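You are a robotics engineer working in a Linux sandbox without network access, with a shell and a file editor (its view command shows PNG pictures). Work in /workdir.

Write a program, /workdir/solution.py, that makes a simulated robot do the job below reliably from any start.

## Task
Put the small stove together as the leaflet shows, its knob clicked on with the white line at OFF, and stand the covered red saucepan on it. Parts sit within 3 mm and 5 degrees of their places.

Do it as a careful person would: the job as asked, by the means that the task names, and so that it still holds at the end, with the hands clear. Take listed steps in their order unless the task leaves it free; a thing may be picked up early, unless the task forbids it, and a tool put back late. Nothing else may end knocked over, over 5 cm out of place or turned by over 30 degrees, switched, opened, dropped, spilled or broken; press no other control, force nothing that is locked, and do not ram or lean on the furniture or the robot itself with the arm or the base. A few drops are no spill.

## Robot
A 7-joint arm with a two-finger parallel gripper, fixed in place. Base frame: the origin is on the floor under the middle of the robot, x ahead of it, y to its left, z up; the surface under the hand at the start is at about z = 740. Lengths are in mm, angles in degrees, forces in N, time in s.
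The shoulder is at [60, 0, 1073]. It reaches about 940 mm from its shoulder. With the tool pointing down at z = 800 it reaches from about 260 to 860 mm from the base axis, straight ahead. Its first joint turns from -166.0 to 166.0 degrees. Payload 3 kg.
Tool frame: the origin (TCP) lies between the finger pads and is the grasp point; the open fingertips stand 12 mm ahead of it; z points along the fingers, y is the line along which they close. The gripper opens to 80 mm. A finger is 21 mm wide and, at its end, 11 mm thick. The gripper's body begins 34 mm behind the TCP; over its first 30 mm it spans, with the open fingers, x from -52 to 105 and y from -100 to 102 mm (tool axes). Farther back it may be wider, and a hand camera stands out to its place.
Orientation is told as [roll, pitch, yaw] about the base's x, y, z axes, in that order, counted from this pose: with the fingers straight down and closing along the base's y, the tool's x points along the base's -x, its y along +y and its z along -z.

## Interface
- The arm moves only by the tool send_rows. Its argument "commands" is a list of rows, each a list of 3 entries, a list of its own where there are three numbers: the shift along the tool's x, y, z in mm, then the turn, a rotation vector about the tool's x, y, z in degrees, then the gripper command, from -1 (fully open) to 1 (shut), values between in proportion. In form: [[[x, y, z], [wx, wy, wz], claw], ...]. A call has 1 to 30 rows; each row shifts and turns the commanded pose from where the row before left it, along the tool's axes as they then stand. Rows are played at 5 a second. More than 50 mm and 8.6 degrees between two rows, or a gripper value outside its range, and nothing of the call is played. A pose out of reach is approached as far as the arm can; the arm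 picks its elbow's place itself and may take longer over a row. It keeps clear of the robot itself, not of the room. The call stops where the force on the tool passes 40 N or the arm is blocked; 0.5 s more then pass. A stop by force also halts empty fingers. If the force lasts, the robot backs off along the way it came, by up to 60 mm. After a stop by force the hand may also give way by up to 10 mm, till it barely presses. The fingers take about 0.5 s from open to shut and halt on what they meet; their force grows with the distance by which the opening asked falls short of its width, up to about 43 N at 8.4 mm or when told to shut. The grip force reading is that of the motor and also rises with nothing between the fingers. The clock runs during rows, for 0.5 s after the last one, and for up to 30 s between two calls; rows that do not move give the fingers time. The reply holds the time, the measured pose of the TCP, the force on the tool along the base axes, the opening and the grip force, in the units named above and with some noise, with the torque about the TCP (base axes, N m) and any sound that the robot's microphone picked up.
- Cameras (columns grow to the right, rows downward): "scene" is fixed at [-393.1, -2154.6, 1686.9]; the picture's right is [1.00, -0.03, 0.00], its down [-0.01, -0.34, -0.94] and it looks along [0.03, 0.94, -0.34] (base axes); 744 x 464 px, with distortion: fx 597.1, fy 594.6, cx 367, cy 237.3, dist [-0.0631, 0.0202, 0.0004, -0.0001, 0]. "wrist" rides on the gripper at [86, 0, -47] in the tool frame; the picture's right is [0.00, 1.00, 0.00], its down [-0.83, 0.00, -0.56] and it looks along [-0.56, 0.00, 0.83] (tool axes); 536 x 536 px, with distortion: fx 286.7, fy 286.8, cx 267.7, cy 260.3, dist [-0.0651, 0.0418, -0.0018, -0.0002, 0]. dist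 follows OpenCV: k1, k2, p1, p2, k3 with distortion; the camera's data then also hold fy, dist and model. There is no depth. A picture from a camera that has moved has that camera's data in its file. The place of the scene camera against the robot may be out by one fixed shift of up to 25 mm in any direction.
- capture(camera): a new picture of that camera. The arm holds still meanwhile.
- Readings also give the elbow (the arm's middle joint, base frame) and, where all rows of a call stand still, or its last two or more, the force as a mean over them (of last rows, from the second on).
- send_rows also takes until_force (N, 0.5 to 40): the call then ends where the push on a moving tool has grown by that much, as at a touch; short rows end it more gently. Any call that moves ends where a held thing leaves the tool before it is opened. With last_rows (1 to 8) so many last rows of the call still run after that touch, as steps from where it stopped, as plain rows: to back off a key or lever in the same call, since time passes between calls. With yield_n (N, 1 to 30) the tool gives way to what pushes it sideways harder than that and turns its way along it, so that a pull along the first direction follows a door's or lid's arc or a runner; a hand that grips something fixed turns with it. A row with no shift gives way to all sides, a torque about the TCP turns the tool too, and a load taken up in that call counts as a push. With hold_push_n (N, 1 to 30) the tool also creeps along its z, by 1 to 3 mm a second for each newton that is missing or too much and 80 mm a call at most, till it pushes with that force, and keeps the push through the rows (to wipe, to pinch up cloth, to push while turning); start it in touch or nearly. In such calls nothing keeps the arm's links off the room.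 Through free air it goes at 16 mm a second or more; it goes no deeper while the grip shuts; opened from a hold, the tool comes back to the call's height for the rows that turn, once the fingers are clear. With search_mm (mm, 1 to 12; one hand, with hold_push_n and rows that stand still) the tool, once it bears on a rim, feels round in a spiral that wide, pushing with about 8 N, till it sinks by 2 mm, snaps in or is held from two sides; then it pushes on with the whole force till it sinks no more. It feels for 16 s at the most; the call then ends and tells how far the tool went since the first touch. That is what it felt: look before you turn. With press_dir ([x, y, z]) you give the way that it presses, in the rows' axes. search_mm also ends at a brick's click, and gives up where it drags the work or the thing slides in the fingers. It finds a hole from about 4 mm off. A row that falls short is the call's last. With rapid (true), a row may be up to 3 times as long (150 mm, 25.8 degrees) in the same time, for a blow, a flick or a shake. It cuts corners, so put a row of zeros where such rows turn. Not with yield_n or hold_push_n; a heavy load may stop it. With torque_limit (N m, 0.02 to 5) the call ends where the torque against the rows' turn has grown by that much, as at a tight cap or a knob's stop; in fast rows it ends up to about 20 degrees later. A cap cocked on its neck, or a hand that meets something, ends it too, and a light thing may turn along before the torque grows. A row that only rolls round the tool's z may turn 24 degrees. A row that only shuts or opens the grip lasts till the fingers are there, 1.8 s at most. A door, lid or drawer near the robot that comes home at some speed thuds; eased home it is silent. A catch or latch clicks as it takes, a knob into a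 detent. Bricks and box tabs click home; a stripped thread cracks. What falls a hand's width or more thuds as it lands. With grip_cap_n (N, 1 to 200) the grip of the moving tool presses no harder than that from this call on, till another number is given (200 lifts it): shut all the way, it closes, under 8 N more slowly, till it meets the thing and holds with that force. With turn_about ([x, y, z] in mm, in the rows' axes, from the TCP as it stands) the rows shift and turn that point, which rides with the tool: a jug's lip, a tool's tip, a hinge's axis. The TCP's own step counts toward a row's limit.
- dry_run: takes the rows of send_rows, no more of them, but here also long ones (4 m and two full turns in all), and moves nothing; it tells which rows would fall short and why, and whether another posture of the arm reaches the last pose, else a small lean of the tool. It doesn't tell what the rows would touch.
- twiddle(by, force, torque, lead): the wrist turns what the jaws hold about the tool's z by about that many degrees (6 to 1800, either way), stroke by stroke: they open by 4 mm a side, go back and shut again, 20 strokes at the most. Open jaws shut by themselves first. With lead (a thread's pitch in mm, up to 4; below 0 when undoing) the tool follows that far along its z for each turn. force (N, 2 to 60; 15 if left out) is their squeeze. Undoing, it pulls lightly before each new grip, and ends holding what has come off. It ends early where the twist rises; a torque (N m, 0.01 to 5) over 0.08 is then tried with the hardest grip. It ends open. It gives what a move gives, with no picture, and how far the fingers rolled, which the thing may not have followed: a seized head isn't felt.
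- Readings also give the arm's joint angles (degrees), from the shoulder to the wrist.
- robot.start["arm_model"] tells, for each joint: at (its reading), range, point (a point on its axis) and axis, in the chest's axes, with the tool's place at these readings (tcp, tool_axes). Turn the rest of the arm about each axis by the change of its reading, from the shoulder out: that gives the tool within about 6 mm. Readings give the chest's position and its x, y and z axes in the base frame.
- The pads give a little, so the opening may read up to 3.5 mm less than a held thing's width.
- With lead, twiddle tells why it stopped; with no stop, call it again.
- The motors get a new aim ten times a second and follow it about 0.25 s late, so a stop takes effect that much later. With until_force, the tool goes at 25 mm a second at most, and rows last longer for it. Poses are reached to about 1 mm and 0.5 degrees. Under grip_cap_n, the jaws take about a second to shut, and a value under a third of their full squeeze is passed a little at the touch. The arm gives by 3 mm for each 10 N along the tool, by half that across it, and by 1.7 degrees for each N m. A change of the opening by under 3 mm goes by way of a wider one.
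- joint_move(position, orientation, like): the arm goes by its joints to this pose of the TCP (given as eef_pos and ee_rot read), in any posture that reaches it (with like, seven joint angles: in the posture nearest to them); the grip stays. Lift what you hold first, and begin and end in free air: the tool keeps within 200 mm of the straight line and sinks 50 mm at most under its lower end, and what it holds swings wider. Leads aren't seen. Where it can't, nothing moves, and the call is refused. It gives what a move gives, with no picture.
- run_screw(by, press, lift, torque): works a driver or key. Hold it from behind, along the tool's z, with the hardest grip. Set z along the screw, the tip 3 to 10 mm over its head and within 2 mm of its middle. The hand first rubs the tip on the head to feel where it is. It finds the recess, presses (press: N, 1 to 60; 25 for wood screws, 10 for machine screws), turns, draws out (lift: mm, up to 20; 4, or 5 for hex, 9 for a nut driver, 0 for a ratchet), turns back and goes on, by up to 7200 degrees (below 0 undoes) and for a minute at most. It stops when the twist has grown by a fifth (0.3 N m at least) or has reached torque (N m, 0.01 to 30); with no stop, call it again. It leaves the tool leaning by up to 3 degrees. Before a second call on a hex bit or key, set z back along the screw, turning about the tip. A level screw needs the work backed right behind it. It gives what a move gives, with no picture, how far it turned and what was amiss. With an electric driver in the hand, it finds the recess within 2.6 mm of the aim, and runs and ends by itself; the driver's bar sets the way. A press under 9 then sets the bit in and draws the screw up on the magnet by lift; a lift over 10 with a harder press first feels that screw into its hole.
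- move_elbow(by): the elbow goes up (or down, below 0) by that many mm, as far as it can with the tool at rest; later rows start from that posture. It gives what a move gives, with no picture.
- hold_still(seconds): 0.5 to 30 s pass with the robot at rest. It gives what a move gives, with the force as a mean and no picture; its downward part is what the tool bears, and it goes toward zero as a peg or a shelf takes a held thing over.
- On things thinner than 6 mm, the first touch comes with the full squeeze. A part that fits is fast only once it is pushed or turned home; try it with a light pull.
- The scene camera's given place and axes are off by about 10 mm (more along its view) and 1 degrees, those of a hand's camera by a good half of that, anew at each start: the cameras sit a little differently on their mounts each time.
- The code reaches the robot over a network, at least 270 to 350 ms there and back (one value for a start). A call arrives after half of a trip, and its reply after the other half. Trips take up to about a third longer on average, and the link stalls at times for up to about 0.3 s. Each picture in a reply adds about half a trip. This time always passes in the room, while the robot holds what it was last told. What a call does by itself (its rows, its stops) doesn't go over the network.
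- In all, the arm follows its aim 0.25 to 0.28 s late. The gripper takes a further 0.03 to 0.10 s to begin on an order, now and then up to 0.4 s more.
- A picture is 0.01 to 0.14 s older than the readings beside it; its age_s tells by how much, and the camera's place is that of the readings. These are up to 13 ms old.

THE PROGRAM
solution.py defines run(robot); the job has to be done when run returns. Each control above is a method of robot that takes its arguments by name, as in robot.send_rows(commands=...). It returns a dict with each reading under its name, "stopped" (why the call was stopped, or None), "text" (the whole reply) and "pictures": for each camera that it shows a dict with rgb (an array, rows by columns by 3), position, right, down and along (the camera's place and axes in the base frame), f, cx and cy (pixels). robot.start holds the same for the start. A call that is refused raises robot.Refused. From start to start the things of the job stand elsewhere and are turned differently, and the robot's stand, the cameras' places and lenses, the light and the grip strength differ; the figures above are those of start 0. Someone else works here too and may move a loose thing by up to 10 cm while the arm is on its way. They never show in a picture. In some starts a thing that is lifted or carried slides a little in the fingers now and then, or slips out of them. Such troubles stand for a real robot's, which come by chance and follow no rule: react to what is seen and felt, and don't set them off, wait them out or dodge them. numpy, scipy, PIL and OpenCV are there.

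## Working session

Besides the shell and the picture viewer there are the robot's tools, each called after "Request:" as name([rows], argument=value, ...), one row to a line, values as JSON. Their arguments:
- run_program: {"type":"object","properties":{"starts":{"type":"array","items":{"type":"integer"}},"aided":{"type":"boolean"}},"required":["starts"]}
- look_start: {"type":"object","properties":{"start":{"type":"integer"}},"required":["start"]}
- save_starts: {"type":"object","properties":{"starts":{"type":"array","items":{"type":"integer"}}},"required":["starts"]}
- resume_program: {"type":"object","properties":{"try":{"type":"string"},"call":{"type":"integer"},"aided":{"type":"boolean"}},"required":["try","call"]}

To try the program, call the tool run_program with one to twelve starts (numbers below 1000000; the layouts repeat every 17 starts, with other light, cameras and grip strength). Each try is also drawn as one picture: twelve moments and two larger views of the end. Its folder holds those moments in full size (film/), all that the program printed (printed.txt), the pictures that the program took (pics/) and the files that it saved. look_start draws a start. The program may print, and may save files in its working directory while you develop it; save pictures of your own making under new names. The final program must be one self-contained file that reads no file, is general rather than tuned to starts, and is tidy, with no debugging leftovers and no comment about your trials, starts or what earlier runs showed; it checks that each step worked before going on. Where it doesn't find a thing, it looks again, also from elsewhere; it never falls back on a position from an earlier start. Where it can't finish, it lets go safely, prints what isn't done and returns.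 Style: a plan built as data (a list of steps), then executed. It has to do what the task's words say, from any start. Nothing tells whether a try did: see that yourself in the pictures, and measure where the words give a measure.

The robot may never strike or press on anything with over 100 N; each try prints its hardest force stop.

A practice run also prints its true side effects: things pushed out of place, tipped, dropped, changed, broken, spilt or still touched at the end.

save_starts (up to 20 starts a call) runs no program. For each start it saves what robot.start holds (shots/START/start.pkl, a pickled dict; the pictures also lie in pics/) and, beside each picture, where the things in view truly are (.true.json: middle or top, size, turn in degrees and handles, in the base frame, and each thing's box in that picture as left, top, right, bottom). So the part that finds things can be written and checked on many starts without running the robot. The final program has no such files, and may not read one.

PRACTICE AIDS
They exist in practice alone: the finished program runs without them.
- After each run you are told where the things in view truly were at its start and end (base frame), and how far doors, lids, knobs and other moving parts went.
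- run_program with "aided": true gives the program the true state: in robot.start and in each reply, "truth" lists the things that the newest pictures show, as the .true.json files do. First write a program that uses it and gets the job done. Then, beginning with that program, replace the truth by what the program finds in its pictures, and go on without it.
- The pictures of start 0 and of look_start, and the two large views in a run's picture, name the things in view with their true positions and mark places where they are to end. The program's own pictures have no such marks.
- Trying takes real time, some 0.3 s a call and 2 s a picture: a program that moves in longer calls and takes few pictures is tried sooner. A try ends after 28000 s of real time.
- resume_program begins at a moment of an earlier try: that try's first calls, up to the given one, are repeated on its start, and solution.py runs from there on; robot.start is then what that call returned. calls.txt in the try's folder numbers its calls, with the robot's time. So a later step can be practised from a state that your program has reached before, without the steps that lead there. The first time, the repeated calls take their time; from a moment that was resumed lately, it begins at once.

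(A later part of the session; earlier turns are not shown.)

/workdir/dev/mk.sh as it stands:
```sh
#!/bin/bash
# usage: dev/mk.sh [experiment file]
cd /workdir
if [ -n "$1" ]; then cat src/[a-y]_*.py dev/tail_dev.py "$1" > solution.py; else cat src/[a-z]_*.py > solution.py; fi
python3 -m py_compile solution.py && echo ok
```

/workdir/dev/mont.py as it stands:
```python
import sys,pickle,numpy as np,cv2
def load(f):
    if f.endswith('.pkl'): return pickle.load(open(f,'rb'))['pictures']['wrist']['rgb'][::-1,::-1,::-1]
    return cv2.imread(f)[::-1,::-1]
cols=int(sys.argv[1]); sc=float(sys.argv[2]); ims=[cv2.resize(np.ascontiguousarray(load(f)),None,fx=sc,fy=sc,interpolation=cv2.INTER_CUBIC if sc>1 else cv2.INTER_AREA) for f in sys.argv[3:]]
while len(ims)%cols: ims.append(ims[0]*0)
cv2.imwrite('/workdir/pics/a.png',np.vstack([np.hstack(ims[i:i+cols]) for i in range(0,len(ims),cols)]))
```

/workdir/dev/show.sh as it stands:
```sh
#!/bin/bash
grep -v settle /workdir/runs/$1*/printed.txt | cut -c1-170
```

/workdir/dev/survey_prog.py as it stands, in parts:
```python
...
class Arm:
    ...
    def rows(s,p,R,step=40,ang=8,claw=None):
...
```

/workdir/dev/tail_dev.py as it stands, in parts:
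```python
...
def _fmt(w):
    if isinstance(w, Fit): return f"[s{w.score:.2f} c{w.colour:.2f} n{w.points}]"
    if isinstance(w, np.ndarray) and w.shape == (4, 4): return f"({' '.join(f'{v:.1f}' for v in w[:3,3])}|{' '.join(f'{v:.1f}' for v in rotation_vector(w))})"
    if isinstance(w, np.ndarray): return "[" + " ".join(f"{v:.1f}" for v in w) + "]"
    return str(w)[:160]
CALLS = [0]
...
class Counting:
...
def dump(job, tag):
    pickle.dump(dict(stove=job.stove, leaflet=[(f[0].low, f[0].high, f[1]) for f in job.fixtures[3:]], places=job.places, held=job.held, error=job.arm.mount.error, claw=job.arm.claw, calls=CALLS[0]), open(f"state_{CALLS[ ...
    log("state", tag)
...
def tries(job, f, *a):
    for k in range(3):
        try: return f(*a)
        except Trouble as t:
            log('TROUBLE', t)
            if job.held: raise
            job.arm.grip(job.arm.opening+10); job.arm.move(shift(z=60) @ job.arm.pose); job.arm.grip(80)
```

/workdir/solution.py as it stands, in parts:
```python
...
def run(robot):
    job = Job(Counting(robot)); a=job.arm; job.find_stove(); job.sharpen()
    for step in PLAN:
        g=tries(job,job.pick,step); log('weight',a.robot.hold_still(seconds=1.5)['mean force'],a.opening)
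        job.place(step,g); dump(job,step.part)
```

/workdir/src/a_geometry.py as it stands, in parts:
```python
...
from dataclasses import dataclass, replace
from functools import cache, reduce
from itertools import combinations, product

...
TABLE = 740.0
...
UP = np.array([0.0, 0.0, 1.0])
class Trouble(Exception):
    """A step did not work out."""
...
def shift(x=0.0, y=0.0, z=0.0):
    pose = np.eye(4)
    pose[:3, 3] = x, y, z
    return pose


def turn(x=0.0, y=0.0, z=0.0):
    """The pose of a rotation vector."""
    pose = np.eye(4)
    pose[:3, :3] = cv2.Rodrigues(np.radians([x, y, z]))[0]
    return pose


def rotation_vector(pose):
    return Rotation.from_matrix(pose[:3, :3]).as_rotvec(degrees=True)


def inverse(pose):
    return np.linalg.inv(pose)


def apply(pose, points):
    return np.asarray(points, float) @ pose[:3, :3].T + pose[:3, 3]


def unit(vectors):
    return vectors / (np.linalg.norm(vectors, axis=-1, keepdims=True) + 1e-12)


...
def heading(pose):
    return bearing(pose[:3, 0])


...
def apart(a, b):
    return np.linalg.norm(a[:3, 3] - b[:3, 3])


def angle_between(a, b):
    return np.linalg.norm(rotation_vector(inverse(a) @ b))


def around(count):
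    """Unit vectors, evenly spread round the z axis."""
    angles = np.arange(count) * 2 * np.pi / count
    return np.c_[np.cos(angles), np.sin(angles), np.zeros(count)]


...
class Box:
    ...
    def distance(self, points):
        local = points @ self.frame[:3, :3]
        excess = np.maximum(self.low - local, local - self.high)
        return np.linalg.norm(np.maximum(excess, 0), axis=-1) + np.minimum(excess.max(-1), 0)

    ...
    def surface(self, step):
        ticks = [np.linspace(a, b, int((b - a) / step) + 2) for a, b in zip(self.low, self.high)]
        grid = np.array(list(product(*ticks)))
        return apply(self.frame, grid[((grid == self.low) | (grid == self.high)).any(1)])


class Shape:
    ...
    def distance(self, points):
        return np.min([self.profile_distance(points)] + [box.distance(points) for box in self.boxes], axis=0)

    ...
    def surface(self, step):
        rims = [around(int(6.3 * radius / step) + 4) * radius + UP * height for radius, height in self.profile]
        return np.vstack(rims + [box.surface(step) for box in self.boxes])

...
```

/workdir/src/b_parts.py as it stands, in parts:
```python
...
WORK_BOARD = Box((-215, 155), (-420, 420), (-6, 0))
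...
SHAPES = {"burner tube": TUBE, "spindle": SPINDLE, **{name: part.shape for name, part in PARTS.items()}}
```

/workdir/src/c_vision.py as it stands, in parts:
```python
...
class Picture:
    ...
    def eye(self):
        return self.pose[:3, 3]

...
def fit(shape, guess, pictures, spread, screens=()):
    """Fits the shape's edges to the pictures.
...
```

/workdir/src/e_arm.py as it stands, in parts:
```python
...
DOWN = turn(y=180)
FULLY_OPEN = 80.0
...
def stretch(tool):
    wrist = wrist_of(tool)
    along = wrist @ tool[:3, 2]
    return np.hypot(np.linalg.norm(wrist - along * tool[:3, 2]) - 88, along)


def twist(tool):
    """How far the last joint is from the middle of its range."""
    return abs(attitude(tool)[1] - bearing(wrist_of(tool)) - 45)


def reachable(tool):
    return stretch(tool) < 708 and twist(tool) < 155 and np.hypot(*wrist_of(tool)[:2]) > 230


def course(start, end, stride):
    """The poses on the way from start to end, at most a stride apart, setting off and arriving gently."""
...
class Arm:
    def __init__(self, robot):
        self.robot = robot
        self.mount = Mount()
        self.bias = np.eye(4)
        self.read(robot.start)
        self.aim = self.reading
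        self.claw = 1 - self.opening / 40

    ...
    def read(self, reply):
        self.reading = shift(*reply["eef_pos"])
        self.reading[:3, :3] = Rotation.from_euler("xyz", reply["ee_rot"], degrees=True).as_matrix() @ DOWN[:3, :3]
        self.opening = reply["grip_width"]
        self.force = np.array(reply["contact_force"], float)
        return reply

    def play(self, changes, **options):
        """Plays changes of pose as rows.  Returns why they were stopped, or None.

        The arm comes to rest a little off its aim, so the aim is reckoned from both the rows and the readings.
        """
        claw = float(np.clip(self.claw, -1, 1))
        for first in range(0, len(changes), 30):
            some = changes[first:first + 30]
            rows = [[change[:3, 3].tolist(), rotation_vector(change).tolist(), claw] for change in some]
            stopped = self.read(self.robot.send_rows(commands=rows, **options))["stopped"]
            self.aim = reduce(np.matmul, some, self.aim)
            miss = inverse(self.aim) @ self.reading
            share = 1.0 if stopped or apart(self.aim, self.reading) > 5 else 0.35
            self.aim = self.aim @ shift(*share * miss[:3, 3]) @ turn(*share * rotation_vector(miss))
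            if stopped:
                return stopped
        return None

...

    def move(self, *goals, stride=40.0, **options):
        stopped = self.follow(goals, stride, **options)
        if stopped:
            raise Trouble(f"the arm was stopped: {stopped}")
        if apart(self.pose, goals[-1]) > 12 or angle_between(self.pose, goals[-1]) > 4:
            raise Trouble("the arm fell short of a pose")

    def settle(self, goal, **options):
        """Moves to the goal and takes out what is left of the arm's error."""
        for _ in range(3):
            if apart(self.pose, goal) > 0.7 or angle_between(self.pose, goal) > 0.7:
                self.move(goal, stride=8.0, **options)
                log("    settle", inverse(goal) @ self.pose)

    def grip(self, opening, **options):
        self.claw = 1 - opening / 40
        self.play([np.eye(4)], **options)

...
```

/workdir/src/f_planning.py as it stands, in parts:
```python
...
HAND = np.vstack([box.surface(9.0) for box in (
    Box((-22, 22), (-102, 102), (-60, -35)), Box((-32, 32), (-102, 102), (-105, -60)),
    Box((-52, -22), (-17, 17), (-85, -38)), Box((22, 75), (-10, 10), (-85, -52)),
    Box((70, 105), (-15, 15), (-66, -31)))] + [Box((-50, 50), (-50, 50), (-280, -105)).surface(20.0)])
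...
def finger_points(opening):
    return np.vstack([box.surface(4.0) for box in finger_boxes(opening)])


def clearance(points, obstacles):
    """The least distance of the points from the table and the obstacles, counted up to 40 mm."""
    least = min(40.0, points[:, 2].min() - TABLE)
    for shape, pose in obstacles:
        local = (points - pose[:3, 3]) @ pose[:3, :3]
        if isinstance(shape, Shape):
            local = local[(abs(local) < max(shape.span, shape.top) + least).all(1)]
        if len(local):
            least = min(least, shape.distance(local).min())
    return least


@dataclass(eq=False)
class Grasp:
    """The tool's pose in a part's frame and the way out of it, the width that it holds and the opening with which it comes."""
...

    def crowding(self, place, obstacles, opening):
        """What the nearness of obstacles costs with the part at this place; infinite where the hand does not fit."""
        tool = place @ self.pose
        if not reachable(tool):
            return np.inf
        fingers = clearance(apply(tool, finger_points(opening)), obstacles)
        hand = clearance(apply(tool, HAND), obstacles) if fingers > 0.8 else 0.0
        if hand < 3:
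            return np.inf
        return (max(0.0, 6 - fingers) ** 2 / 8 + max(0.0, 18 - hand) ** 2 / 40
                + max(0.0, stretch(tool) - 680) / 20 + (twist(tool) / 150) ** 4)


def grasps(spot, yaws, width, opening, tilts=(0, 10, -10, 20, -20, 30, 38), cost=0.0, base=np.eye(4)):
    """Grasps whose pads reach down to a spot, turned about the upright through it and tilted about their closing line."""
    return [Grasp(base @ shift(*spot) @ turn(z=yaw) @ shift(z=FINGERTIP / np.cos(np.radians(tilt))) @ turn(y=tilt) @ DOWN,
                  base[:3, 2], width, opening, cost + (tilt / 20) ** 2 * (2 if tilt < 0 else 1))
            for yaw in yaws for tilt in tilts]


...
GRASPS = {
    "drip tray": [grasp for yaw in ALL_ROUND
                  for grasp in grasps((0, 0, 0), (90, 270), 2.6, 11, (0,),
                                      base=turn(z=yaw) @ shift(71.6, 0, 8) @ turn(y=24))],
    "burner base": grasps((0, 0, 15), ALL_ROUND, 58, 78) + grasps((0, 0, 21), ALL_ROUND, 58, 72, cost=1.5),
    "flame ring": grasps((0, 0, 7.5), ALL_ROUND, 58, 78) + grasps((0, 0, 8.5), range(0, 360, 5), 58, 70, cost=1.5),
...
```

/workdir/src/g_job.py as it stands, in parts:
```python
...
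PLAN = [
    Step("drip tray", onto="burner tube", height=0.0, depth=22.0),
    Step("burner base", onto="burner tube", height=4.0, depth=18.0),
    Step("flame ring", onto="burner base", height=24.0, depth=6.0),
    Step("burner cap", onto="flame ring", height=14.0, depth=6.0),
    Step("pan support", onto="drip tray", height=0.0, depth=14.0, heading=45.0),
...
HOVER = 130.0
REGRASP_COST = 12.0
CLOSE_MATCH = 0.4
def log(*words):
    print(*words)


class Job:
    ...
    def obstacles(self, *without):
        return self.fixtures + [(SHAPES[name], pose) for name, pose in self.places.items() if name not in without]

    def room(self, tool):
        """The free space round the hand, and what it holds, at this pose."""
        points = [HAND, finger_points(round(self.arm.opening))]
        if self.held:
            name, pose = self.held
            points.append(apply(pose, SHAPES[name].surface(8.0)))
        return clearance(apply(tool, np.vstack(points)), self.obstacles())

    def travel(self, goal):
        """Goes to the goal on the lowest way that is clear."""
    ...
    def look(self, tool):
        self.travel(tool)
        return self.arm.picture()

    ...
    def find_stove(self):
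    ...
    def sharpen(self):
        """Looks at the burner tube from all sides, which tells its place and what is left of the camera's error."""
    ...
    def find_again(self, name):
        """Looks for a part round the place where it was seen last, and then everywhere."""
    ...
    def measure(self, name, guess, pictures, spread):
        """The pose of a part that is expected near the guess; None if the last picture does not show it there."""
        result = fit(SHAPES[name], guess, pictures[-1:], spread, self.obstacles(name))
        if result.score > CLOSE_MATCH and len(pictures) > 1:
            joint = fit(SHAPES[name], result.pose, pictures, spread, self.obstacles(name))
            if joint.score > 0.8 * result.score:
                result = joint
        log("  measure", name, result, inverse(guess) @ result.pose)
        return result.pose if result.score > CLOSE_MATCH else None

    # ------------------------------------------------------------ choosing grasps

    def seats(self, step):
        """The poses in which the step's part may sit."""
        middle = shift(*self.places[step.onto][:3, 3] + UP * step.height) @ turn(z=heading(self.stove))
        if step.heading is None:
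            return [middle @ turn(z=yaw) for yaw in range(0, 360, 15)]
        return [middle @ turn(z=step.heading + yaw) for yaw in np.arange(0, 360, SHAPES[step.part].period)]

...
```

```bash
cd /workdir; dev/show.sh 015 | grep -v "found\|weight\|state" | head -62 | awk '/down|target|gripped|grasp |TROUBLE|sharpen/ {print} /measure/ {last=$0} /down/ {getline; print}'; python3 - <<'E'
s=open('src/e_arm.py').read()
s=s.replace('''        for _ in range(3):
            if apart(self.pose, goal) > 0.7 or angle_between(self.pose, goal) > 0.7:''','''        for _ in range(2):
            if apart(self.pose, goal) > 1.1 or angle_between(self.pose, goal) > 1.0:''')
a=s.index("    def play(self"); b=s.index("    def move(self")
s=s[:a]+'''    def rows(self, poses):
        """The rows that lead from the present aim through these poses."""
        aims = [self.aim] + [pose @ inverse(self.bias) for pose in poses]
        changes = [inverse(a) @ b for a, b in zip(aims, aims[1:])]
        return [[change[:3, 3].tolist(), rotation_vector(change).tolist(), self.claw] for change in changes]

    def through(self, goals, stride):
        return [pose for a, b in zip([self.aim @ self.bias, *goals], goals) for pose in course(a, b, stride)]

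    def play(self, poses, **options):
        """Goes through the poses, one a row.  Returns why the arm was stopped, or None.

        The arm comes to rest a little off its aim, so the aim is reckoned from both the rows and the readings.
        """
        for first in range(0, len(poses), 30):
            some = poses[first:first + 30]
            stopped = self.read(self.robot.send_rows(commands=self.rows(some), **options))["stopped"]
            aim = some[-1] @ inverse(self.bias)
            miss = inverse(aim) @ self.reading
            share = 1.0 if stopped or apart(aim, self.reading) > 5 else 0.35
            self.aim = aim @ shift(*share * miss[:3, 3]) @ turn(*share * rotation_vector(miss))
            if stopped:
                return stopped
        return None

    def follow(self, goals, stride, **options):
        return self.play(self.through(goals, stride), **options)

    def can_follow(self, *goals):
        legs = [course(a, b, 40.0) for a, b in zip([self.aim @ self.bias, *goals], goals)]
        every = sum(map(len, legs)) // (30 - len(legs)) + 1
        poses = [pose for leg in legs for pose in leg[::-every][::-1]]
        reply = self.robot.dry_run(commands=self.rows(poses))
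        if reply["would fall short"]:
            log("  dry", len(poses), reply["text"])
        return not reply["would fall short"]

'''+s[b:]
s=s.replace('''        self.claw = 1 - opening / 40
        self.play([np.eye(4)], **options)''','''        self.claw = float(np.clip(1 - opening / 40, -1, 1))
        self.play([self.aim @ self.bias], **options)''')
s=s.replace("self.claw = 1 - self.opening / 40","self.claw = float(np.clip(1 - self.opening / 40, -1, 1))")
s=s.replace('''        self.force = np.array(reply["contact_force"], float)
''','''        self.force = np.array(reply["contact_force"], float)
        self.reply = reply
''')
open('src/e_arm.py','w').write(s)

s=open('src/f_planning.py').read()
s=s.replace('''@dataclass(eq=False)
class Grasp:''','''def ranked(choices, *costs):
    """Yields (total cost, choice), the cheapest first.  A cost is worked out only once it matters."""
    heap = [(0.0, 0, number) for number in range(len(choices))]
    while heap:
        total, stage, number = heappop(heap)
        if stage == len(costs):
            yield total, choices[number]
        elif (total := total + costs[stage](choices[number])) < np.inf:
            heappush(heap, (total, stage + 1, number))


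def strain(tool):
    """What it costs to be near the arm's limits; infinite beyond them."""
    if not reachable(tool):
        return np.inf
    return max(0.0, stretch(tool) - 680) / 20 + (twist(tool) / 150) ** 4 + 0.1 * twist(tool) / 150


def crowding(tool, opening, obstacles):
    """What the nearness of obstacles costs; infinite where the hand does not fit."""
    fingers = clearance(apply(tool, finger_points(round(opening))), obstacles)
    hand = clearance(apply(tool, HAND), obstacles) if fingers > 0.8 else 0.0
    return np.inf if hand < 3 else max(0.0, 6 - fingers) ** 2 / 8 + max(0.0, 18 - hand) ** 2 / 40


@dataclass(eq=False)
class Grasp:''')
a=s.index("    def crowding(self"); b=s.index("def grasps(")
s=s[:a].rstrip()+"\n\n\n"+s[b:]
open('src/f_planning.py','w').write(s)

s=open('src/g_job.py').read()
a=s.index("    # ------------------------------------------------------------ choosing grasps")
s=s[:a]+'''    # ------------------------------------------------------------ choosing grasps and places

    def seats(self, step):
        """The poses in which the step's part may sit."""
        middle = shift(*self.places[step.onto][:3, 3] + UP * step.height) @ turn(z=heading(self.stove))
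        if step.heading is None:
            return [middle @ turn(z=yaw) for yaw in range(0, 360, 15)]
        return [middle @ turn(z=step.heading + yaw) for yaw in np.arange(0, 360, SHAPES[step.part].period)]

    def free_places(self, name):
        """Poses on the board in which a part would stand clear of all else."""
        shape, others = SHAPES[name], [obstacle for obstacle in self.obstacles(name) if obstacle[0] is not WORK_BOARD]
        spots = [self.stove @ shift(x, y) for x in range(-140, 81, 35) for y in range(-340, 341, 34)
                 if max(abs(x + 30) - 185, abs(y) - 420) < -shape.radius - 15]
        rim = np.vstack([around(24) * (shape.radius + margin) + UP * height
                         for margin in (-shape.radius, 0, 40, 80) for height in (10, 40)])
        spots.sort(key=lambda spot: -sum(clearance(apply(spot, ring), others).clip(None, 4) for ring in np.split(rim, 8)))
        places = [spot @ turn(z=yaw) for spot in spots[:6] for yaw in range(0, 360, 30)]
        return [place for place in places if clearance(apply(shift(z=10) @ place, shape.surface(10.0)), others) > 12]

    def suitable(self, name, places, grasp):
        """Yields (cost, place) for the places where a part can be put down from this grasp, the best first."""
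        others = self.obstacles(name)
        return ranked(places, lambda place: strain(grasp.tool(place)),
                      lambda place: crowding(shift(z=2) @ grasp.tool(place), grasp.width + 6, others))

    def choose_grasp(self, step):
        name = step.part
        place, others, seats = self.places[name], self.obstacles(name), self.seats(step)

        def way_cost(grasp):
            way = [grasp.tool(place, back) for back in (12, 25, 50, HOVER)]
            return 0.0 if all(reachable(tool) and clearance(apply(tool, HAND), others) > 3 for tool in way) else np.inf

        def seat_cost(grasp):
            return min(REGRASP_COST, next(self.suitable(name, seats, grasp), [np.inf])[0])

        choices = ranked(GRASPS[name], lambda grasp: grasp.cost, lambda grasp: strain(grasp.tool(place)),
                         lambda grasp: crowding(grasp.tool(place), grasp.opening, others), way_cost, seat_cost)
        for cost, grasp in islice(choices, 25):
            if self.arm.can_follow(grasp.tool(place, HOVER), grasp.tool(place)):
                log("grasp", name, round(cost, 2), place @ grasp.pose @ DOWN)
                return grasp
        raise Trouble(f"the hand cannot get at the {name}")

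    def choose_place(self, places, most=np.inf):
        """The best of the places for the held part that the arm can get to; None if there is none."""
        name, grasp = self.held
        for cost, place in islice(self.suitable(name, places, grasp), 10):
            if cost < most and self.arm.can_follow(grasp.tool(place, HOVER), grasp.tool(place)):
                return place
        return None

    # ------------------------------------------------------------ handling

    def pick(self, step):
        name, arm = step.part, self.arm
        if name not in self.places:
            self.find_again(name)
        grasp = self.choose_grasp(step)
        arm.grip(FULLY_OPEN)
        pictures = []
        for back in (HOVER, 55):
            pictures.append(self.look(grasp.tool(self.places[name], back)))
            place = self.measure(name, self.places[name], pictures, (3, 3, 1.5, 4, 4, 6))
            if place is None:
                self.find_again(name)
                raise Trouble(f"the {name} was not where it had been")
            self.places[name] = place
        arm.grip(grasp.opening)
        arm.move(grasp.tool(place, 25), stride=10.0)
        arm.settle(grasp.tool(place, 25))
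        stopped = arm.follow([grasp.tool(place)], 2.5, until_force=5)
        log("  at grasp", stopped and stopped[:18], inverse(grasp.tool(place)) @ arm.pose)
        if apart(arm.pose, grasp.tool(place)) > 3:
            raise Trouble(f"the hand met something on its way to the {name}")
        if self.measure(name, place, [arm.picture()], (1.5, 1.5, 1.5, 2, 2, 2)) is None:
            raise Trouble(f"the {name} is not between the fingers")
        tool = arm.pose
        arm.grip(0)
        log("  gripped", arm.opening, arm.force, inverse(tool) @ arm.pose)
        if not max(0.6, grasp.width - 4.5) < arm.opening < grasp.width + 3:
            raise Trouble(f"the fingers did not close on the {name}")
        self.held = (name, replace(grasp, pose=inverse(self.places.pop(name)) @ tool))
        arm.move(shift(z=15) @ tool, stride=5.0)
        arm.move(shift(z=HOVER) @ tool, stride=25.0)
        self.look_at_held()

    def look_at_held(self):
        """Takes a picture and measures in it how the part sits in the fingers."""
        name, grasp = self.held
        picture = self.arm.picture()
        place = self.measure(name, picture.tool @ inverse(grasp.pose), [picture], (2.5, 2.5, 2.5, 6, 6, 4))
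        if place is None:
            raise Trouble(f"the {name} is not in the fingers as it was")
        self.held = (name, replace(grasp, pose=inverse(place) @ picture.tool))
        picture.carried = [(SHAPES[name], place)]
        return picture

    def over(self, place, height):
        return shift(z=height) @ place @ self.held[1].pose

    def lower(self, place, depth, push):
        """Lowers the held part into a place until it touches down."""
        self.arm.move(self.over(place, depth + 6), stride=12.0)
        self.arm.settle(self.over(place, depth + 6))
        stopped = self.arm.follow([self.over(place, -5)], 1.2, until_force=push)
        log("  down", stopped and stopped[:18], self.arm.force, inverse(place) @ self.arm.pose @ inverse(self.held[1].pose))

    def let_go(self):
        """Opens the fingers, draws back and measures where the part has come to lie."""
        (name, grasp), arm = self.held, self.arm
        place = self.places[name] = arm.pose @ inverse(grasp.pose)
        self.held = None
        arm.grip(min(grasp.opening, grasp.width + 10))
        arm.move(grasp.tool(place, 25), stride=5.0)
        arm.move(grasp.tool(place, 55), stride=15.0)
        arm.grip(FULLY_OPEN)
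        pictures = [arm.picture(), self.look(grasp.tool(place, HOVER))]
        place = self.measure(name, place, pictures, (2, 2, 2, 3, 3, 3))
        if place is None:
            raise Trouble(f"the {name} does not lie where it was let go")
        self.places[name] = place

    def set_aside(self):
        place = self.choose_place(self.free_places(self.held[0]))
        if place is None:
            raise Trouble(f"there is no room to put the {self.held[0]} down")
        self.travel(self.over(place, 50))
        self.look_at_held()
        self.lower(place, 3, 4)
        self.let_go()

    def put_on(self, step):
        seat = self.choose_place(self.seats(step), REGRASP_COST + 3)
        if seat is None:
            return self.set_aside()
        aside = unit(self.over(seat, 0)[:3, 0] * [1, 1, 0])
        pictures = []
        for back, height in ((50, 70), (20, 35)):
            view = self.over(seat, step.depth + height)
            self.travel(shift(*-aside * back) @ view if self.arm.can_follow(shift(*-aside * back) @ view) else view)
            pictures.append(self.look_at_held())
        guess = self.places[step.onto]
        result = fit(SHAPES[step.onto], guess, pictures, (1.5, 1.5, 0.5, 0.3, 0.3, 1), self.obstacles(step.onto))
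        log("  target", step.onto, result, inverse(guess) @ result.pose)
        if result.score > CLOSE_MATCH and result.points > 60:
            self.places[step.onto] = result.pose
            seat = shift(*(result.pose - guess)[:3, 3]) @ seat
        self.lower(seat, step.depth, 4.0)
        if step.push > 4:
            for k in range(3):
                self.arm.follow([shift(z=-10) @ self.arm.pose], 0.7, until_force=8)
                log("  press", self.arm.force, inverse(seat) @ self.arm.pose @ inverse(self.held[1].pose))
                print(self.arm.reply["text"], [k for k in self.arm.reply])
                if "click" in self.arm.reply["text"]: break
        self.let_go()
        log("  seated", inverse(seat) @ self.places[step.part])
'''
s=s.replace('''            name, pose = self.held
            points.append(apply(pose, SHAPES[name].surface(8.0)))''','''            name, grasp = self.held
            points.append(apply(inverse(grasp.pose), SHAPES[name].surface(8.0)))''')
open('src/g_job.py','w').write(s)
s=open('src/f_planning.py').read()
s=s.replace("    least = min(40.0, points[:, 2].min() - TABLE)","    least = np.minimum(40.0, points[:, 2].min() - TABLE)").replace("least = min(least, shape.distance(local).min())","least = np.minimum(least, shape.distance(local).min())")
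open('src/f_planning.py','w').write(s)
E
sed -i 's/^from functools import cache, reduce/from functools import cache\nfrom heapq import heappop, heappush/; s/^from itertools import combinations, product/from itertools import combinations, islice, product/' src/a_geometry.py
sed -i 's/held=job.held, /held=None, /; s/return str(w)\[:160\]/return str(w)[:400]/' dev/tail_dev.py
cat > dev/x1.py <<'E'
def run(robot):
    job = Job(Counting(robot)); a=job.arm; job.find_stove(); job.sharpen()
    PLAN[4].onto='burner tube'
    for step in PLAN[4:]:
        for k in range(2):
            tries(job,job.pick,step); log('weight',a.robot.hold_still(seconds=1.5)['mean force'],a.opening)
            job.put_on(step); dump(job,step.part)
            if job.places[step.part][2,3]>800: break
E
dev/mk.sh dev/x1.py
```

```text
#36 sharpen [-0.6 -0.4] [s0.79 c0.00 n213] (0.1 -0.0 -0.3|0.0 -0.0 -0.0)
#36 grasp drip tray 4.33 (430.3 365.5 765.3|5.5 32.7 156.9)
#46   at grasp None (-0.2 0.3 -0.3|0.1 0.1 0.1)
#48   gripped 3.5 [-0.1 1.3 -1.0] (-0.1 0.0 -0.2|0.1 -0.0 -0.0)
#56   target burner tube [s0.68 c0.00 n178] (0.9 0.2 -0.0|0.1 0.0 -0.0)
#61   down stopped in row 25: [0.1 -0.6 0.0] (1.1 -0.3 -0.2|-0.1 0.1 0.2)
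#68   measure drip tray [s0.58 c0.00 n772] (0.9 -0.2 -0.6|0.0 -0.1 -0.0)
#68 grasp burner base 0.0 (576.9 -337.0 772.2|-0.0 0.3 -0.0)
#77   at grasp None (0.4 -0.2 -0.1|-0.1 0.0 -0.2)
#79   gripped 57.2 [0.4 -0.2 -0.2] (-0.0 0.1 -0.1|0.1 -0.0 -0.1)
#87   target burner tube [s0.57 c0.00 n363] (-0.5 0.2 -0.7|0.0 -0.1 -0.0)
#90   down stopped in row 22: [-0.9 -0.5 -0.3] (0.4 -0.5 0.2|0.1 0.2 -0.1)
#97   measure burner base [s0.65 c0.00 n627] (0.4 -0.5 0.2|-0.0 -0.1 0.0)
#97 grasp flame ring 6.03 (666.4 -14.4 766.6|0.2 29.7 0.0)
#106   at grasp None (1.6 0.6 0.0|0.1 -0.2 0.0)
#108   gripped 55.8 [-0.4 0.6 -0.3] (-0.2 0.1 -0.0|0.1 0.0 0.1)
#116   target burner base [s0.86 c0.00 n470] (-0.2 -0.2 -0.3|-0.0 0.0 0.0)
#119   down stopped in row 13: [-0.1 0.7 0.3] (0.2 -0.7 -0.4|0.1 -0.0 -0.0)
#126   measure flame ring [s0.64 c0.00 n473] (0.2 -0.7 0.2|-0.0 -0.3 -0.0)
#126 grasp burner cap 0.78 (313.9 431.6 764.8|-1.2 -1.3 70.0)
#136   at grasp None (-1.1 -0.1 -1.0|-0.1 -0.3 -0.4)
#138   gripped 30.6 [0.4 1.0 -0.7] (0.1 -0.0 0.2|-0.0 0.0 -0.0)
#146   target flame ring [s0.61 c0.00 n583] (0.2 0.1 -0.2|0.1 -0.0 0.0)
#151   down stopped in row 12: [0.5 0.0 0.0] (1.4 0.4 0.9|-0.2 -0.1 -0.0)
#158   measure burner cap [s0.76 c0.00 n132] (1.2 0.5 -0.1|0.4 -0.1 -0.0)
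#158 grasp pan support 0.0 (611.0 381.0 807.9|0.2 -0.0 82.0)
#167   at grasp None (0.5 0.5 -0.4|0.4 0.0 -0.1)
#169   gripped 4.6 [-0.2 0.1 -0.6] (0.0 0.2 -0.0|-0.1 0.0 0.0)
#177   target drip tray [s0.48 c0.00 n612] (-0.1 0.2 0.0|-0.0 0.3 -0.0)
#182   down stopped in row 21: [-0.1 0.1 -2.7] (-0.3 0.1 -0.1|-0.1 -0.1 -0.1)
#189   measure pan support [s0.72 c0.00 n1464] (0.2 -0.2 -0.2|-0.0 -0.2 -0.1)
#189 grasp knob 12.88 (661.8 143.5 763.4|-0.4 29.3 0.8)
ok
```

Request:
run_program(starts=[0,2], aided=true)

```text
start 0: the program crashed; ended at 105 s after 37 calls; force stops 0; side effects: none; picture: runs/016_start0/film.png
truly, at the start (base frame, mm): small steel stove middle [492.0, 57.0, 794.0], turned -89.0 degrees; drip tray middle [404.0, 294.0, 753.0], turned 91.0 degrees; burner base middle [577.0, -337.0, 761.0], turned -137.0 degrees; brass flame ring middle [666.0, -14.0, 756.0], turned -180.0 degrees; burner cap middle [314.0, 432.0, 754.0], turned 64.0 degrees; small pan support middle [617.0, 427.0, 778.0], turned 127.0 degrees; red saucepan middle [398.0, -276.0, 787.0], turned -84.0 degrees; red saucepan lid middle [580.0, -154.0, 764.0], turned 91.0 degrees; stove knob middle [662.0, 144.0, 760.0], turned 139.0 degrees; white work board middle [487.0, 67.0, 743.0], turned -89.0 degrees
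truly, at the end (base frame, mm): small steel stove middle [492.0, 57.0, 794.0], turned -89.0 degrees; drip tray middle [404.0, 294.0, 753.0], turned 91.0 degrees; burner base middle [577.0, -337.0, 761.0], turned -137.0 degrees; brass flame ring middle [666.0, -14.0, 756.0], turned -180.0 degrees; burner cap middle [314.0, 432.0, 754.0], turned 64.0 degrees; small pan support middle [617.0, 427.0, 778.0], turned 127.0 degrees; red saucepan middle [398.0, -276.0, 787.0], turned -84.0 degrees; red saucepan lid middle [580.0, -154.0, 764.0], turned 91.0 degrees; white work board middle [487.0, 67.0, 743.0], turned -89.0 degrees; leaflet middle [832.0, 44.0, 873.0], turned -91.0 degrees
#24 found saucepan [s0.86 c0.74 n901]
#24 found lid [s0.84 c0.81 n468]
#24 found pan support [s0.62 c0.84 n1854]
#24 found drip tray [s0.77 c1.00 n1321]
#24 found burner base [s0.69 c1.00 n535]
#24 found flame ring [s0.70 c0.98 n418]
#24 found knob [s0.51 c0.58 n237]
#24 found burner cap [s0.91 c0.83 n110]
#36 sharpen [-0.5 -0.4] [s0.80 c0.00 n213] (0.2 -0.1 -0.2|0.0 -0.0 -0.0)
Traceback (most recent call last):
  File "solution.py", line 1293, in run
    tries(job,job.pick,step); log('weight',a.robot.hold_still(seconds=1.5)['mean force'],a.opening)
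    ~~~~~^^^^^^^^^^^^^^^^^^^
  File "solution.py", line 1283, in tries
    try: return f(*a)
                ~^^^^
  File "solution.py", line 1155, in pick
    grasp = self.choose_grasp(step)
  File "solution.py", line 1136, in choose_grasp
    if self.arm.can_follow(grasp.tool(place, HOVER), grasp.tool(place)):
       ~~~~~~~~~~~~~~~~~~~^^^^^^^^^^^^^^^^^^^^^^^^^^^^^^^^^^^^^^^^^^^^^
  File "solution.py", line 813, in can_follow
    if reply["would fall short"]:
       ~~~~~^^^^^^^^^^^^^^^^^^^^
KeyError: 'would fall short'

start 2: the program crashed; ended at 104 s after 37 calls; force stops 0; side effects: none; picture: runs/016_start2/film.png
truly, at the start (base frame, mm): small steel stove middle [303.0, 385.0, 794.0], turned -45.0 degrees; drip tray middle [6.0, 517.0, 753.0], turned 30.0 degrees; burner base middle [690.0, 178.0, 759.0], turned 28.0 degrees; brass flame ring middle [667.0, 281.0, 755.0], turned 62.0 degrees; burner cap middle [288.0, 609.0, 754.0], turned -136.0 degrees; small pan support middle [140.0, 752.0, 777.0], turned -54.0 degrees; red saucepan middle [432.0, 136.0, 787.0], turned -45.0 degrees; red saucepan lid middle [513.0, 296.0, 764.0], turned 135.0 degrees; stove knob middle [197.0, 525.0, 760.0], turned -83.0 degrees; white work board middle [293.0, 389.0, 743.0], turned -45.0 degrees; leaflet middle [518.0, 642.0, 873.0], turned -47.0 degrees
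truly, at the end (base frame, mm): small steel stove middle [303.0, 385.0, 794.0], turned -45.0 degrees; drip tray middle [6.0, 517.0, 753.0], turned 30.0 degrees; burner base middle [690.0, 178.0, 759.0], turned 28.0 degrees; brass flame ring middle [667.0, 281.0, 755.0], turned 62.0 degrees; small pan support middle [140.0, 752.0, 777.0], turned -54.0 degrees; red saucepan middle [432.0, 136.0, 787.0], turned -45.0 degrees; red saucepan lid middle [513.0, 296.0, 764.0], turned 135.0 degrees; white work board middle [293.0, 389.0, 743.0], turned -45.0 degrees; leaflet middle [518.0, 642.0, 873.0], turned -47.0 degrees
#24 found saucepan [s0.85 c0.85 n887]
#24 found lid [s0.85 c0.91 n470]
#24 found pan support [s0.62 c0.73 n1883]
#24 found drip tray [s0.67 c0.99 n1197]
#24 found burner base [s0.72 c0.93 n548]
#24 found flame ring [s0.55 c0.96 n416]
#24 found knob [s0.70 c0.87 n267]
#24 found burner cap [s0.88 c0.95 n109]
#36 sharpen [0.4 -0.1] [s0.69 c0.00 n216] (0.0 -0.1 0.3|-0.0 -0.0 -0.0)
Traceback (most recent call last):
  File "solution.py", line 1293, in run
    tries(job,job.pick,step); log('weight',a.robot.hold_still(seconds=1.5)['mean force'],a.opening)
    ~~~~~^^^^^^^^^^^^^^^^^^^
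  File "solution.py", line 1283, in tries
    try: return f(*a)
                ~^^^^
  File "solution.py", line 1155, in pick
    grasp = self.choose_grasp(step)
  File "solution.py", line 1136, in choose_grasp
    if self.arm.can_follow(grasp.tool(place, HOVER), grasp.tool(place)):
       ~~~~~~~~~~~~~~~~~~~^^^^^^^^^^^^^^^^^^^^^^^^^^^^^^^^^^^^^^^^^^^^^
  File "solution.py", line 813, in can_follow
    if reply["would fall short"]:
       ~~~~~^^^^^^^^^^^^^^^^^^^^
KeyError: 'would fall short'
```

```bash
cd /workdir; grep -h -i "short" runs/00[2-6]*/printed.txt | head -5 | cut -c1-700; sed -i 's/reply\["would fall short"\]/reply.get("would fall short")/' src/e_arm.py; dev/mk.sh dev/x1.py
```

```text
{'stopped': None, 'text': 'would fall short: row 1 (row 1: joint 2 at its end (1 is at the shoulder); short by 114.0 mm and 0.0 degrees; no clear posture reaches the last pose from here)', 'would fall short': 'row 1 (row 1: joint 2 at its end (1 is at the shoulder); short by 114.0 mm and 0.0 degrees; no clear posture reaches the last pose from here)', 'pictures': {}}
ok
```

Request:
run_program(starts=[0,2], aided=true)

```text
start 0: the program crashed; ended at 256 s after 118 calls; force stops 0; side effects: none; picture: runs/017_start0/film.png
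truly, at the start (base frame, mm): small steel stove middle [492.0, 57.0, 794.0], turned -89.0 degrees; drip tray middle [404.0, 294.0, 753.0], turned 91.0 degrees; burner base middle [577.0, -337.0, 761.0], turned -137.0 degrees; brass flame ring middle [666.0, -14.0, 756.0], turned -180.0 degrees; burner cap middle [314.0, 432.0, 754.0], turned 64.0 degrees; small pan support middle [617.0, 427.0, 778.0], turned 127.0 degrees; red saucepan middle [398.0, -276.0, 787.0], turned -84.0 degrees; red saucepan lid middle [580.0, -154.0, 764.0], turned 91.0 degrees; stove knob middle [662.0, 144.0, 760.0], turned 139.0 degrees; white work board middle [487.0, 67.0, 743.0], turned -89.0 degrees
truly, at the end (base frame, mm): small steel stove middle [492.0, 57.0, 794.0], turned -89.0 degrees; drip tray middle [404.0, 294.0, 753.0], turned 91.0 degrees; burner base middle [577.0, -337.0, 761.0], turned -137.0 degrees; brass flame ring middle [666.0, -14.0, 756.0], turned -180.0 degrees; burner cap middle [314.0, 432.0, 754.0], turned 64.0 degrees; small pan support middle [516.0, 67.0, 853.0], turned 91.0 degrees; red saucepan middle [402.0, -283.0, 787.0], turned -81.0 degrees; red saucepan lid middle [580.0, -154.0, 764.0], turned 91.0 degrees; stove knob middle [395.0, -16.0, 837.0], turned -91.0 degrees; white work board middle [487.0, 67.0, 743.0], turned -89.0 degrees
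nts allow a turn about the tool's z of", 'chest position', 'chest axes', 'stopped in row 6', 'truth', 'pictures']
#97   press [1.0 0.8 -0.5] (-0.5 -0.0 0.1|-0.4 0.5 -0.1)
time: 218.7
eef_pos: [395.8, -17.1, 840.8]
ee_rot: [-0.6, 29.9, 130.3]
contact_force: [1.0, 0.8, -0.5]
moment: [-0.06, 0.02, -0.03]
grip_width: 30.7
gripper_force: 43.0
joint angles: [-5.3, -2.8, 0.8, 164.3, -100.7, 20.7, -37.6]
elbow: [125.6, -4.8, 1390.0]
joints allow a turn about the tool's z of: [150.0, -170.0]
chest position: [0.1, -0.0, 1072.9]
chest axes: [[1.0, 0.0, 0.0], [0.0, 1.0, 0.0], [0.0, 0.0, 1.0]]
stopped in row 4: the force on the tool changed by as much as was asked; the commanded pose now lies on the row's line, as far along as the tool got ['stopped', 'text', 'time', 'eef_pos', 'ee_rot', 'contact_force', 'moment', 'grip_width', 'gripper_force', 'joint angles', 'elbow', "joints allow a turn about the tool's z of", 'chest position', 'chest axes', 'stopped in row 4', 'truth', 'pictures']
#104   measure knob [s0.71 c0.00 n296] (0.2 0.4 -1.1|-0.3 0.3 -2.0)
#104   seated (-0.3 0.4 -1.0|-0.7 0.8 -2.1)
#104 state knob
#105 grasp saucepan 1.17 (402.5 -315.8 811.6|0.2 -0.1 -83.9)
#109   measure saucepan [s0.87 c0.00 n202] (3.1 -0.3 0.1|-0.2 -2.4 0.1)
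#111   measure saucepan [s0.76 c0.00 n402] (-1.2 0.4 0.0|0.4 1.1 0.1)
#114   at grasp None (-0.7 -0.8 0.1|-0.2 0.3 -0.0)
#115   measure saucepan [s0.63 c0.00 n131] (-0.6 0.2 -0.6|0.2 -1.3 0.2)
#116   gripped 18.3 [0.5 1.5 0.4] (-0.1 0.2 0.9|0.1 -0.1 -0.0)
#118 TROUBLE the arm was stopped: stopped in row 7: the held thing left the tool; the commanded pose is now the measured one
Traceback (most recent call last):
  File "solution.py", line 1293, in run
    tries(job,job.pick,step); log('weight',a.robot.hold_still(seconds=1.5)['mean force'],a.opening)
    ~~~~~^^^^^^^^^^^^^^^^^^^
  File "solution.py", line 1283, in tries
    try: return f(*a)
                ~^^^^
  File "solution.py", line 1181, in pick
    arm.move(shift(z=HOVER) @ tool, stride=25.0)
    ~~~~~~~~^^^^^^^^^^^^^^^^^^^^^^^^^^^^^^^^^^^^
  File "solution.py", line 820, in move
    raise Trouble(f"the arm was stopped: {stopped}")
<run_path>.Trouble: the arm was stopped: stopped in row 7: the held thing left the tool; the commanded pose is now the measured one

start 2: the program ran to its end; ended at 323 s after 168 calls; force stops 0; side effects: none; picture: runs/017_start2/film.png
truly, at the start (base frame, mm): small steel stove middle [303.0, 385.0, 794.0], turned -45.0 degrees; drip tray middle [6.0, 517.0, 753.0], turned 30.0 degrees; burner base middle [690.0, 178.0, 759.0], turned 28.0 degrees; brass flame ring middle [667.0, 281.0, 755.0], turned 62.0 degrees; burner cap middle [288.0, 609.0, 754.0], turned -136.0 degrees; small pan support middle [140.0, 752.0, 777.0], turned -54.0 degrees; red saucepan middle [432.0, 136.0, 787.0], turned -45.0 degrees; red saucepan lid middle [513.0, 296.0, 764.0], turned 135.0 degrees; stove knob middle [197.0, 525.0, 760.0], turned -83.0 degrees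; white work board middle [293.0, 389.0, 743.0], turned -45.0 degrees; leaflet middle [518.0, 642.0, 873.0], turned -47.0 degrees
truly, at the end (base frame, mm): small steel stove middle [303.0, 385.0, 794.0], turned -45.0 degrees; drip tray middle [6.0, 517.0, 753.0], turned 30.0 degrees; burner base middle [690.0, 178.0, 759.0], turned 28.0 degrees; brass flame ring middle [667.0, 281.0, 755.0], turned 62.0 degrees; burner cap middle [288.0, 609.0, 754.0], turned -136.0 degrees; small pan support middle [314.0, 411.0, 853.0], turned -45.0 degrees; red saucepan middle [291.0, 463.0, 926.0], turned 114.0 degrees; red saucepan lid middle [313.0, 410.0, 967.0], turned 135.0 degrees; stove knob middle [285.0, 265.0, 837.0], turned -46.0 degrees; white work board middle [293.0, 389.0, 743.0], turned -45.0 degrees; leaflet middle [518.0, 642.0, 873.0], turned -47.0 degrees
ol's z of: [140.0, -180.0]
chest position: [-0.1, 0.0, 1073.1]
chest axes: [[1.0, 0.0, 0.0], [0.0, 1.0, 0.0], [0.0, 0.0, 1.0]]
stopped in row 5: the force on the tool changed by as much as was asked; the commanded pose now lies on the row's line, as far along as the tool got ['stopped', 'text', 'time', 'eef_pos', 'ee_rot', 'contact_force', 'moment', 'grip_width', 'gripper_force', 'joint angles', 'elbow', "joints allow a turn about the tool's z of", 'chest position', 'chest axes', 'stopped in row 5', 'truth', 'pictures']
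#103   measure knob [s0.66 c0.00 n286] (0.6 0.4 1.1|3.6 1.8 6.1)
#103   seated (0.1 0.4 0.7|3.1 2.4 5.8)
#103 state knob
#104 grasp saucepan 1.31 (461.5 108.8 812.1|0.5 -0.1 -45.2)
#108   measure saucepan [s0.89 c0.00 n199] (2.4 -0.6 0.3|-0.0 -2.5 0.2)
#110   measure saucepan [s0.80 c0.00 n398] (-1.1 -0.3 -0.2|-0.3 1.1 -0.0)
#113     settle (-0.3 -0.2 -0.5|-0.0 0.1 0.1)
#114   at grasp None (0.1 0.3 -0.1|-0.0 0.1 0.1)
#115   measure saucepan [s0.63 c0.00 n130] (-0.4 0.1 -0.4|0.6 -1.3 0.4)
#116   gripped 17.9 [-0.5 -1.2 0.2] (-0.1 -0.1 -0.2|-0.1 -0.1 -0.1)
#119   measure saucepan [s0.65 c0.00 n96] (-0.7 0.4 -0.3|0.7 -0.8 0.5)
#120 weight [0.25, 0.05, -2.9] 17.9
#125   measure saucepan [s0.79 c0.00 n98] (-0.2 0.1 0.0|1.2 0.6 0.7)
#128   measure saucepan [s0.79 c0.00 n99] (-0.0 0.0 0.0|0.4 0.1 0.2)
#128   target pan support [s0.01 c0.00 n94] (-0.0 -0.1 -0.0|0.0 -0.0 -0.0)
#130   down stopped in row 6:  [-1.1 0.8 -0.4] (-0.1 0.4 2.3|0.2 0.0 -0.1)
#137   measure saucepan [s0.76 c0.00 n400] (-0.0 1.7 -1.5|1.8 -0.3 -0.8)
#137   seated (-0.1 2.1 0.8|2.0 -0.3 -0.9)
#137 state saucepan
#138 grasp lid 0.02 (514.9 296.2 780.4|-0.0 -0.3 100.0)
#141   measure lid [s0.83 c0.00 n178] (-0.8 -0.0 -0.1|0.3 -0.1 -0.0)
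#143   measure lid [s0.78 c0.00 n380] (-0.1 -0.0 0.5|-0.1 0.1 0.0)
#146   at grasp None (-0.1 0.1 0.6|0.2 0.0 -0.0)
#147   measure lid [s0.59 c0.00 n192] (0.1 -0.0 0.8|-0.1 0.0 -0.0)
#148   gripped 24.5 [0.0 -0.8 0.3] (-0.1 -0.0 -0.3|-0.4 0.1 0.0)
#151   measure lid [s0.62 c0.00 n136] (-0.0 -0.2 0.9|-0.1 -0.2 -0.0)
#152 weight [-0.07, 0.01, -0.9] 24.5
#156   measure lid [s0.63 c0.00 n136] (-0.0 0.0 -0.1|0.1 -0.1 -0.0)
#159   measure lid [s0.64 c0.00 n136] (0.0 0.0 0.0|-0.1 0.0 -0.0)
#159   target saucepan [s0.68 c0.00 n212] (-0.0 -0.4 0.0|-0.3 0.1 -0.0)
#161   down stopped in row 14: [0.1 0.0 -0.2] (0.4 0.3 0.7|0.0 -0.0 -0.2)
#168   measure lid [s0.73 c0.00 n381] (0.8 0.1 -1.1|0.2 0.1 0.0)
#168   seated (1.2 0.4 -0.4|0.3 0.1 -0.2)
#168 state lid
```

```bash
cd /workdir; for r in 017_start0 017_start2; do dev/show.sh $r | grep -v "found\|^joint\|^chest\|^elbow\|^moment\|^grip\|^time\|^ee\|^contact" | sed -n '/grasp knob/,/state knob/p' | cut -c1-130; done; N=($(ls runs/017_start0/pics/*wrist.png | tail -5)); M=($(ls runs/017_start2/pics/*wrist.png | tail -22)); python3 dev/mont.py 4 0.7 ${N[0]} ${N[4]} ${M[3]} ${M[4]} ${M[8]} ${M[10]} ${M[12]} ${M[13]}
```

```text
#69 grasp knob 13.07 (661.7 143.7 763.7|-1.2 28.7 2.1)
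#72   measure knob [s0.78 c0.00 n121] (-0.0 0.7 0.1|0.2 -0.5 -0.6)
#74   measure knob [s0.72 c0.00 n298] (-0.0 -0.2 -0.1|-1.1 0.6 -1.6)
#78   at grasp None (1.1 0.1 0.9|-0.0 0.1 0.0)
#79   measure knob [s0.59 c0.00 n229] (0.5 -0.3 -1.0|-1.7 -1.1 0.0)
#80   gripped 30.7 [0.3 0.4 -0.2] (-0.0 0.0 -0.1|-0.0 0.0 0.0)
#83   measure knob [s0.60 c0.00 n158] (0.4 -0.7 0.4|-1.3 0.4 -0.1)
#84 weight [0.06, -0.07, -0.07] 30.7
#86   dry 22 would fall short: row 21, 22 (row 21: the arm would meet the robot's body; short by 5.0 mm and 2.0 degrees; another p
#89   measure knob [s0.66 c0.00 n159] (-0.2 0.0 -0.0|0.2 0.4 0.4)
#92   measure knob [s0.61 c0.00 n159] (0.0 0.0 -0.0|-0.0 -0.1 -0.1)
#92   target spindle [s0.66 c0.00 n169] (-0.1 -0.1 0.1|0.0 0.0 -0.0)
#94   down stopped in row 17: [1.6 1.4 0.3] (-0.6 -0.0 0.2|-0.2 0.5 -0.2)
#95   press [1.0 1.8 1.1] (-0.5 -0.0 0.1|-0.5 0.8 -0.3)
stopped in row 5: the force on the tool changed by as much as was asked; the commanded pose now lies on the row's line, as far alo
#96   press [1.4 -1.0 1.1] (-0.5 -0.0 0.1|-0.5 0.6 -0.2)
stopped in row 6: the force on the tool changed by as much as was asked; the commanded pose now lies on the row's line, as far alo
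#97   press [1.0 0.8 -0.5] (-0.5 -0.0 0.1|-0.4 0.5 -0.1)
stopped in row 4: the force on the tool changed by as much as was asked; the commanded pose now lies on the row's line, as far alo
#104   measure knob [s0.71 c0.00 n296] (0.2 0.4 -1.1|-0.3 0.3 -2.0)
#104   seated (-0.3 0.4 -1.0|-0.7 0.8 -2.1)
#104 state knob
#70 grasp knob 8.6 (197.9 524.8 765.6|-45.0 15.3 132.7)
#73   measure knob [s0.78 c0.00 n119] (-0.3 0.5 0.2|1.7 0.1 1.9)
#75   measure knob [s0.68 c0.00 n293] (-0.5 -0.4 -0.2|-2.4 0.3 -2.6)
#78   at grasp None (-0.0 0.4 -0.8|0.3 0.1 -0.0)
#79   measure knob [s0.58 c0.00 n242] (-0.4 -0.1 -0.4|-0.4 0.3 0.5)
#80   gripped 30.5 [-1.4 -0.1 0.8] (0.1 0.0 0.2|0.0 -0.0 -0.0)
#83   measure knob [s0.63 c0.00 n174] (-0.7 -0.5 0.5|-1.0 0.3 -1.9)
#84 weight [0.02, 0.03, -0.17] 30.5
#88   measure knob [s0.60 c0.00 n171] (-0.1 -0.2 0.1|-0.6 0.4 0.2)
#91   measure knob [s0.58 c0.00 n171] (-0.2 -0.1 -0.1|-0.2 0.5 0.1)
#91   target spindle [s0.83 c0.00 n168] (-0.3 -0.3 0.1|0.0 -0.0 -0.0)
#93   down stopped in row 13: [-0.3 0.3 0.2] (-0.5 0.2 4.8|-0.1 0.2 -0.2)
#94   press [1.9 -1.0 1.5] (-0.8 -0.1 -0.2|-0.6 0.6 -0.3)
heard: snap
stopped in row 11: the force on the tool changed by as much as was asked; the commanded pose now lies on the row's line, as far al
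#95   press [2.5 -2.0 3.0] (-0.6 -0.0 -0.3|-0.8 0.6 -0.4)
stopped in row 5: the force on the tool changed by as much as was asked; the commanded pose now lies on the row's line, as far alo
#96   press [1.2 0.9 0.9] (-0.6 -0.0 -0.4|-0.5 0.6 -0.4)
stopped in row 5: the force on the tool changed by as much as was asked; the commanded pose now lies on the row's line, as far alo
#103   measure knob [s0.66 c0.00 n286] (0.6 0.4 1.1|3.6 1.8 6.1)
#103   seated (0.1 0.4 0.7|3.1 2.4 5.8)
#103 state knob
```

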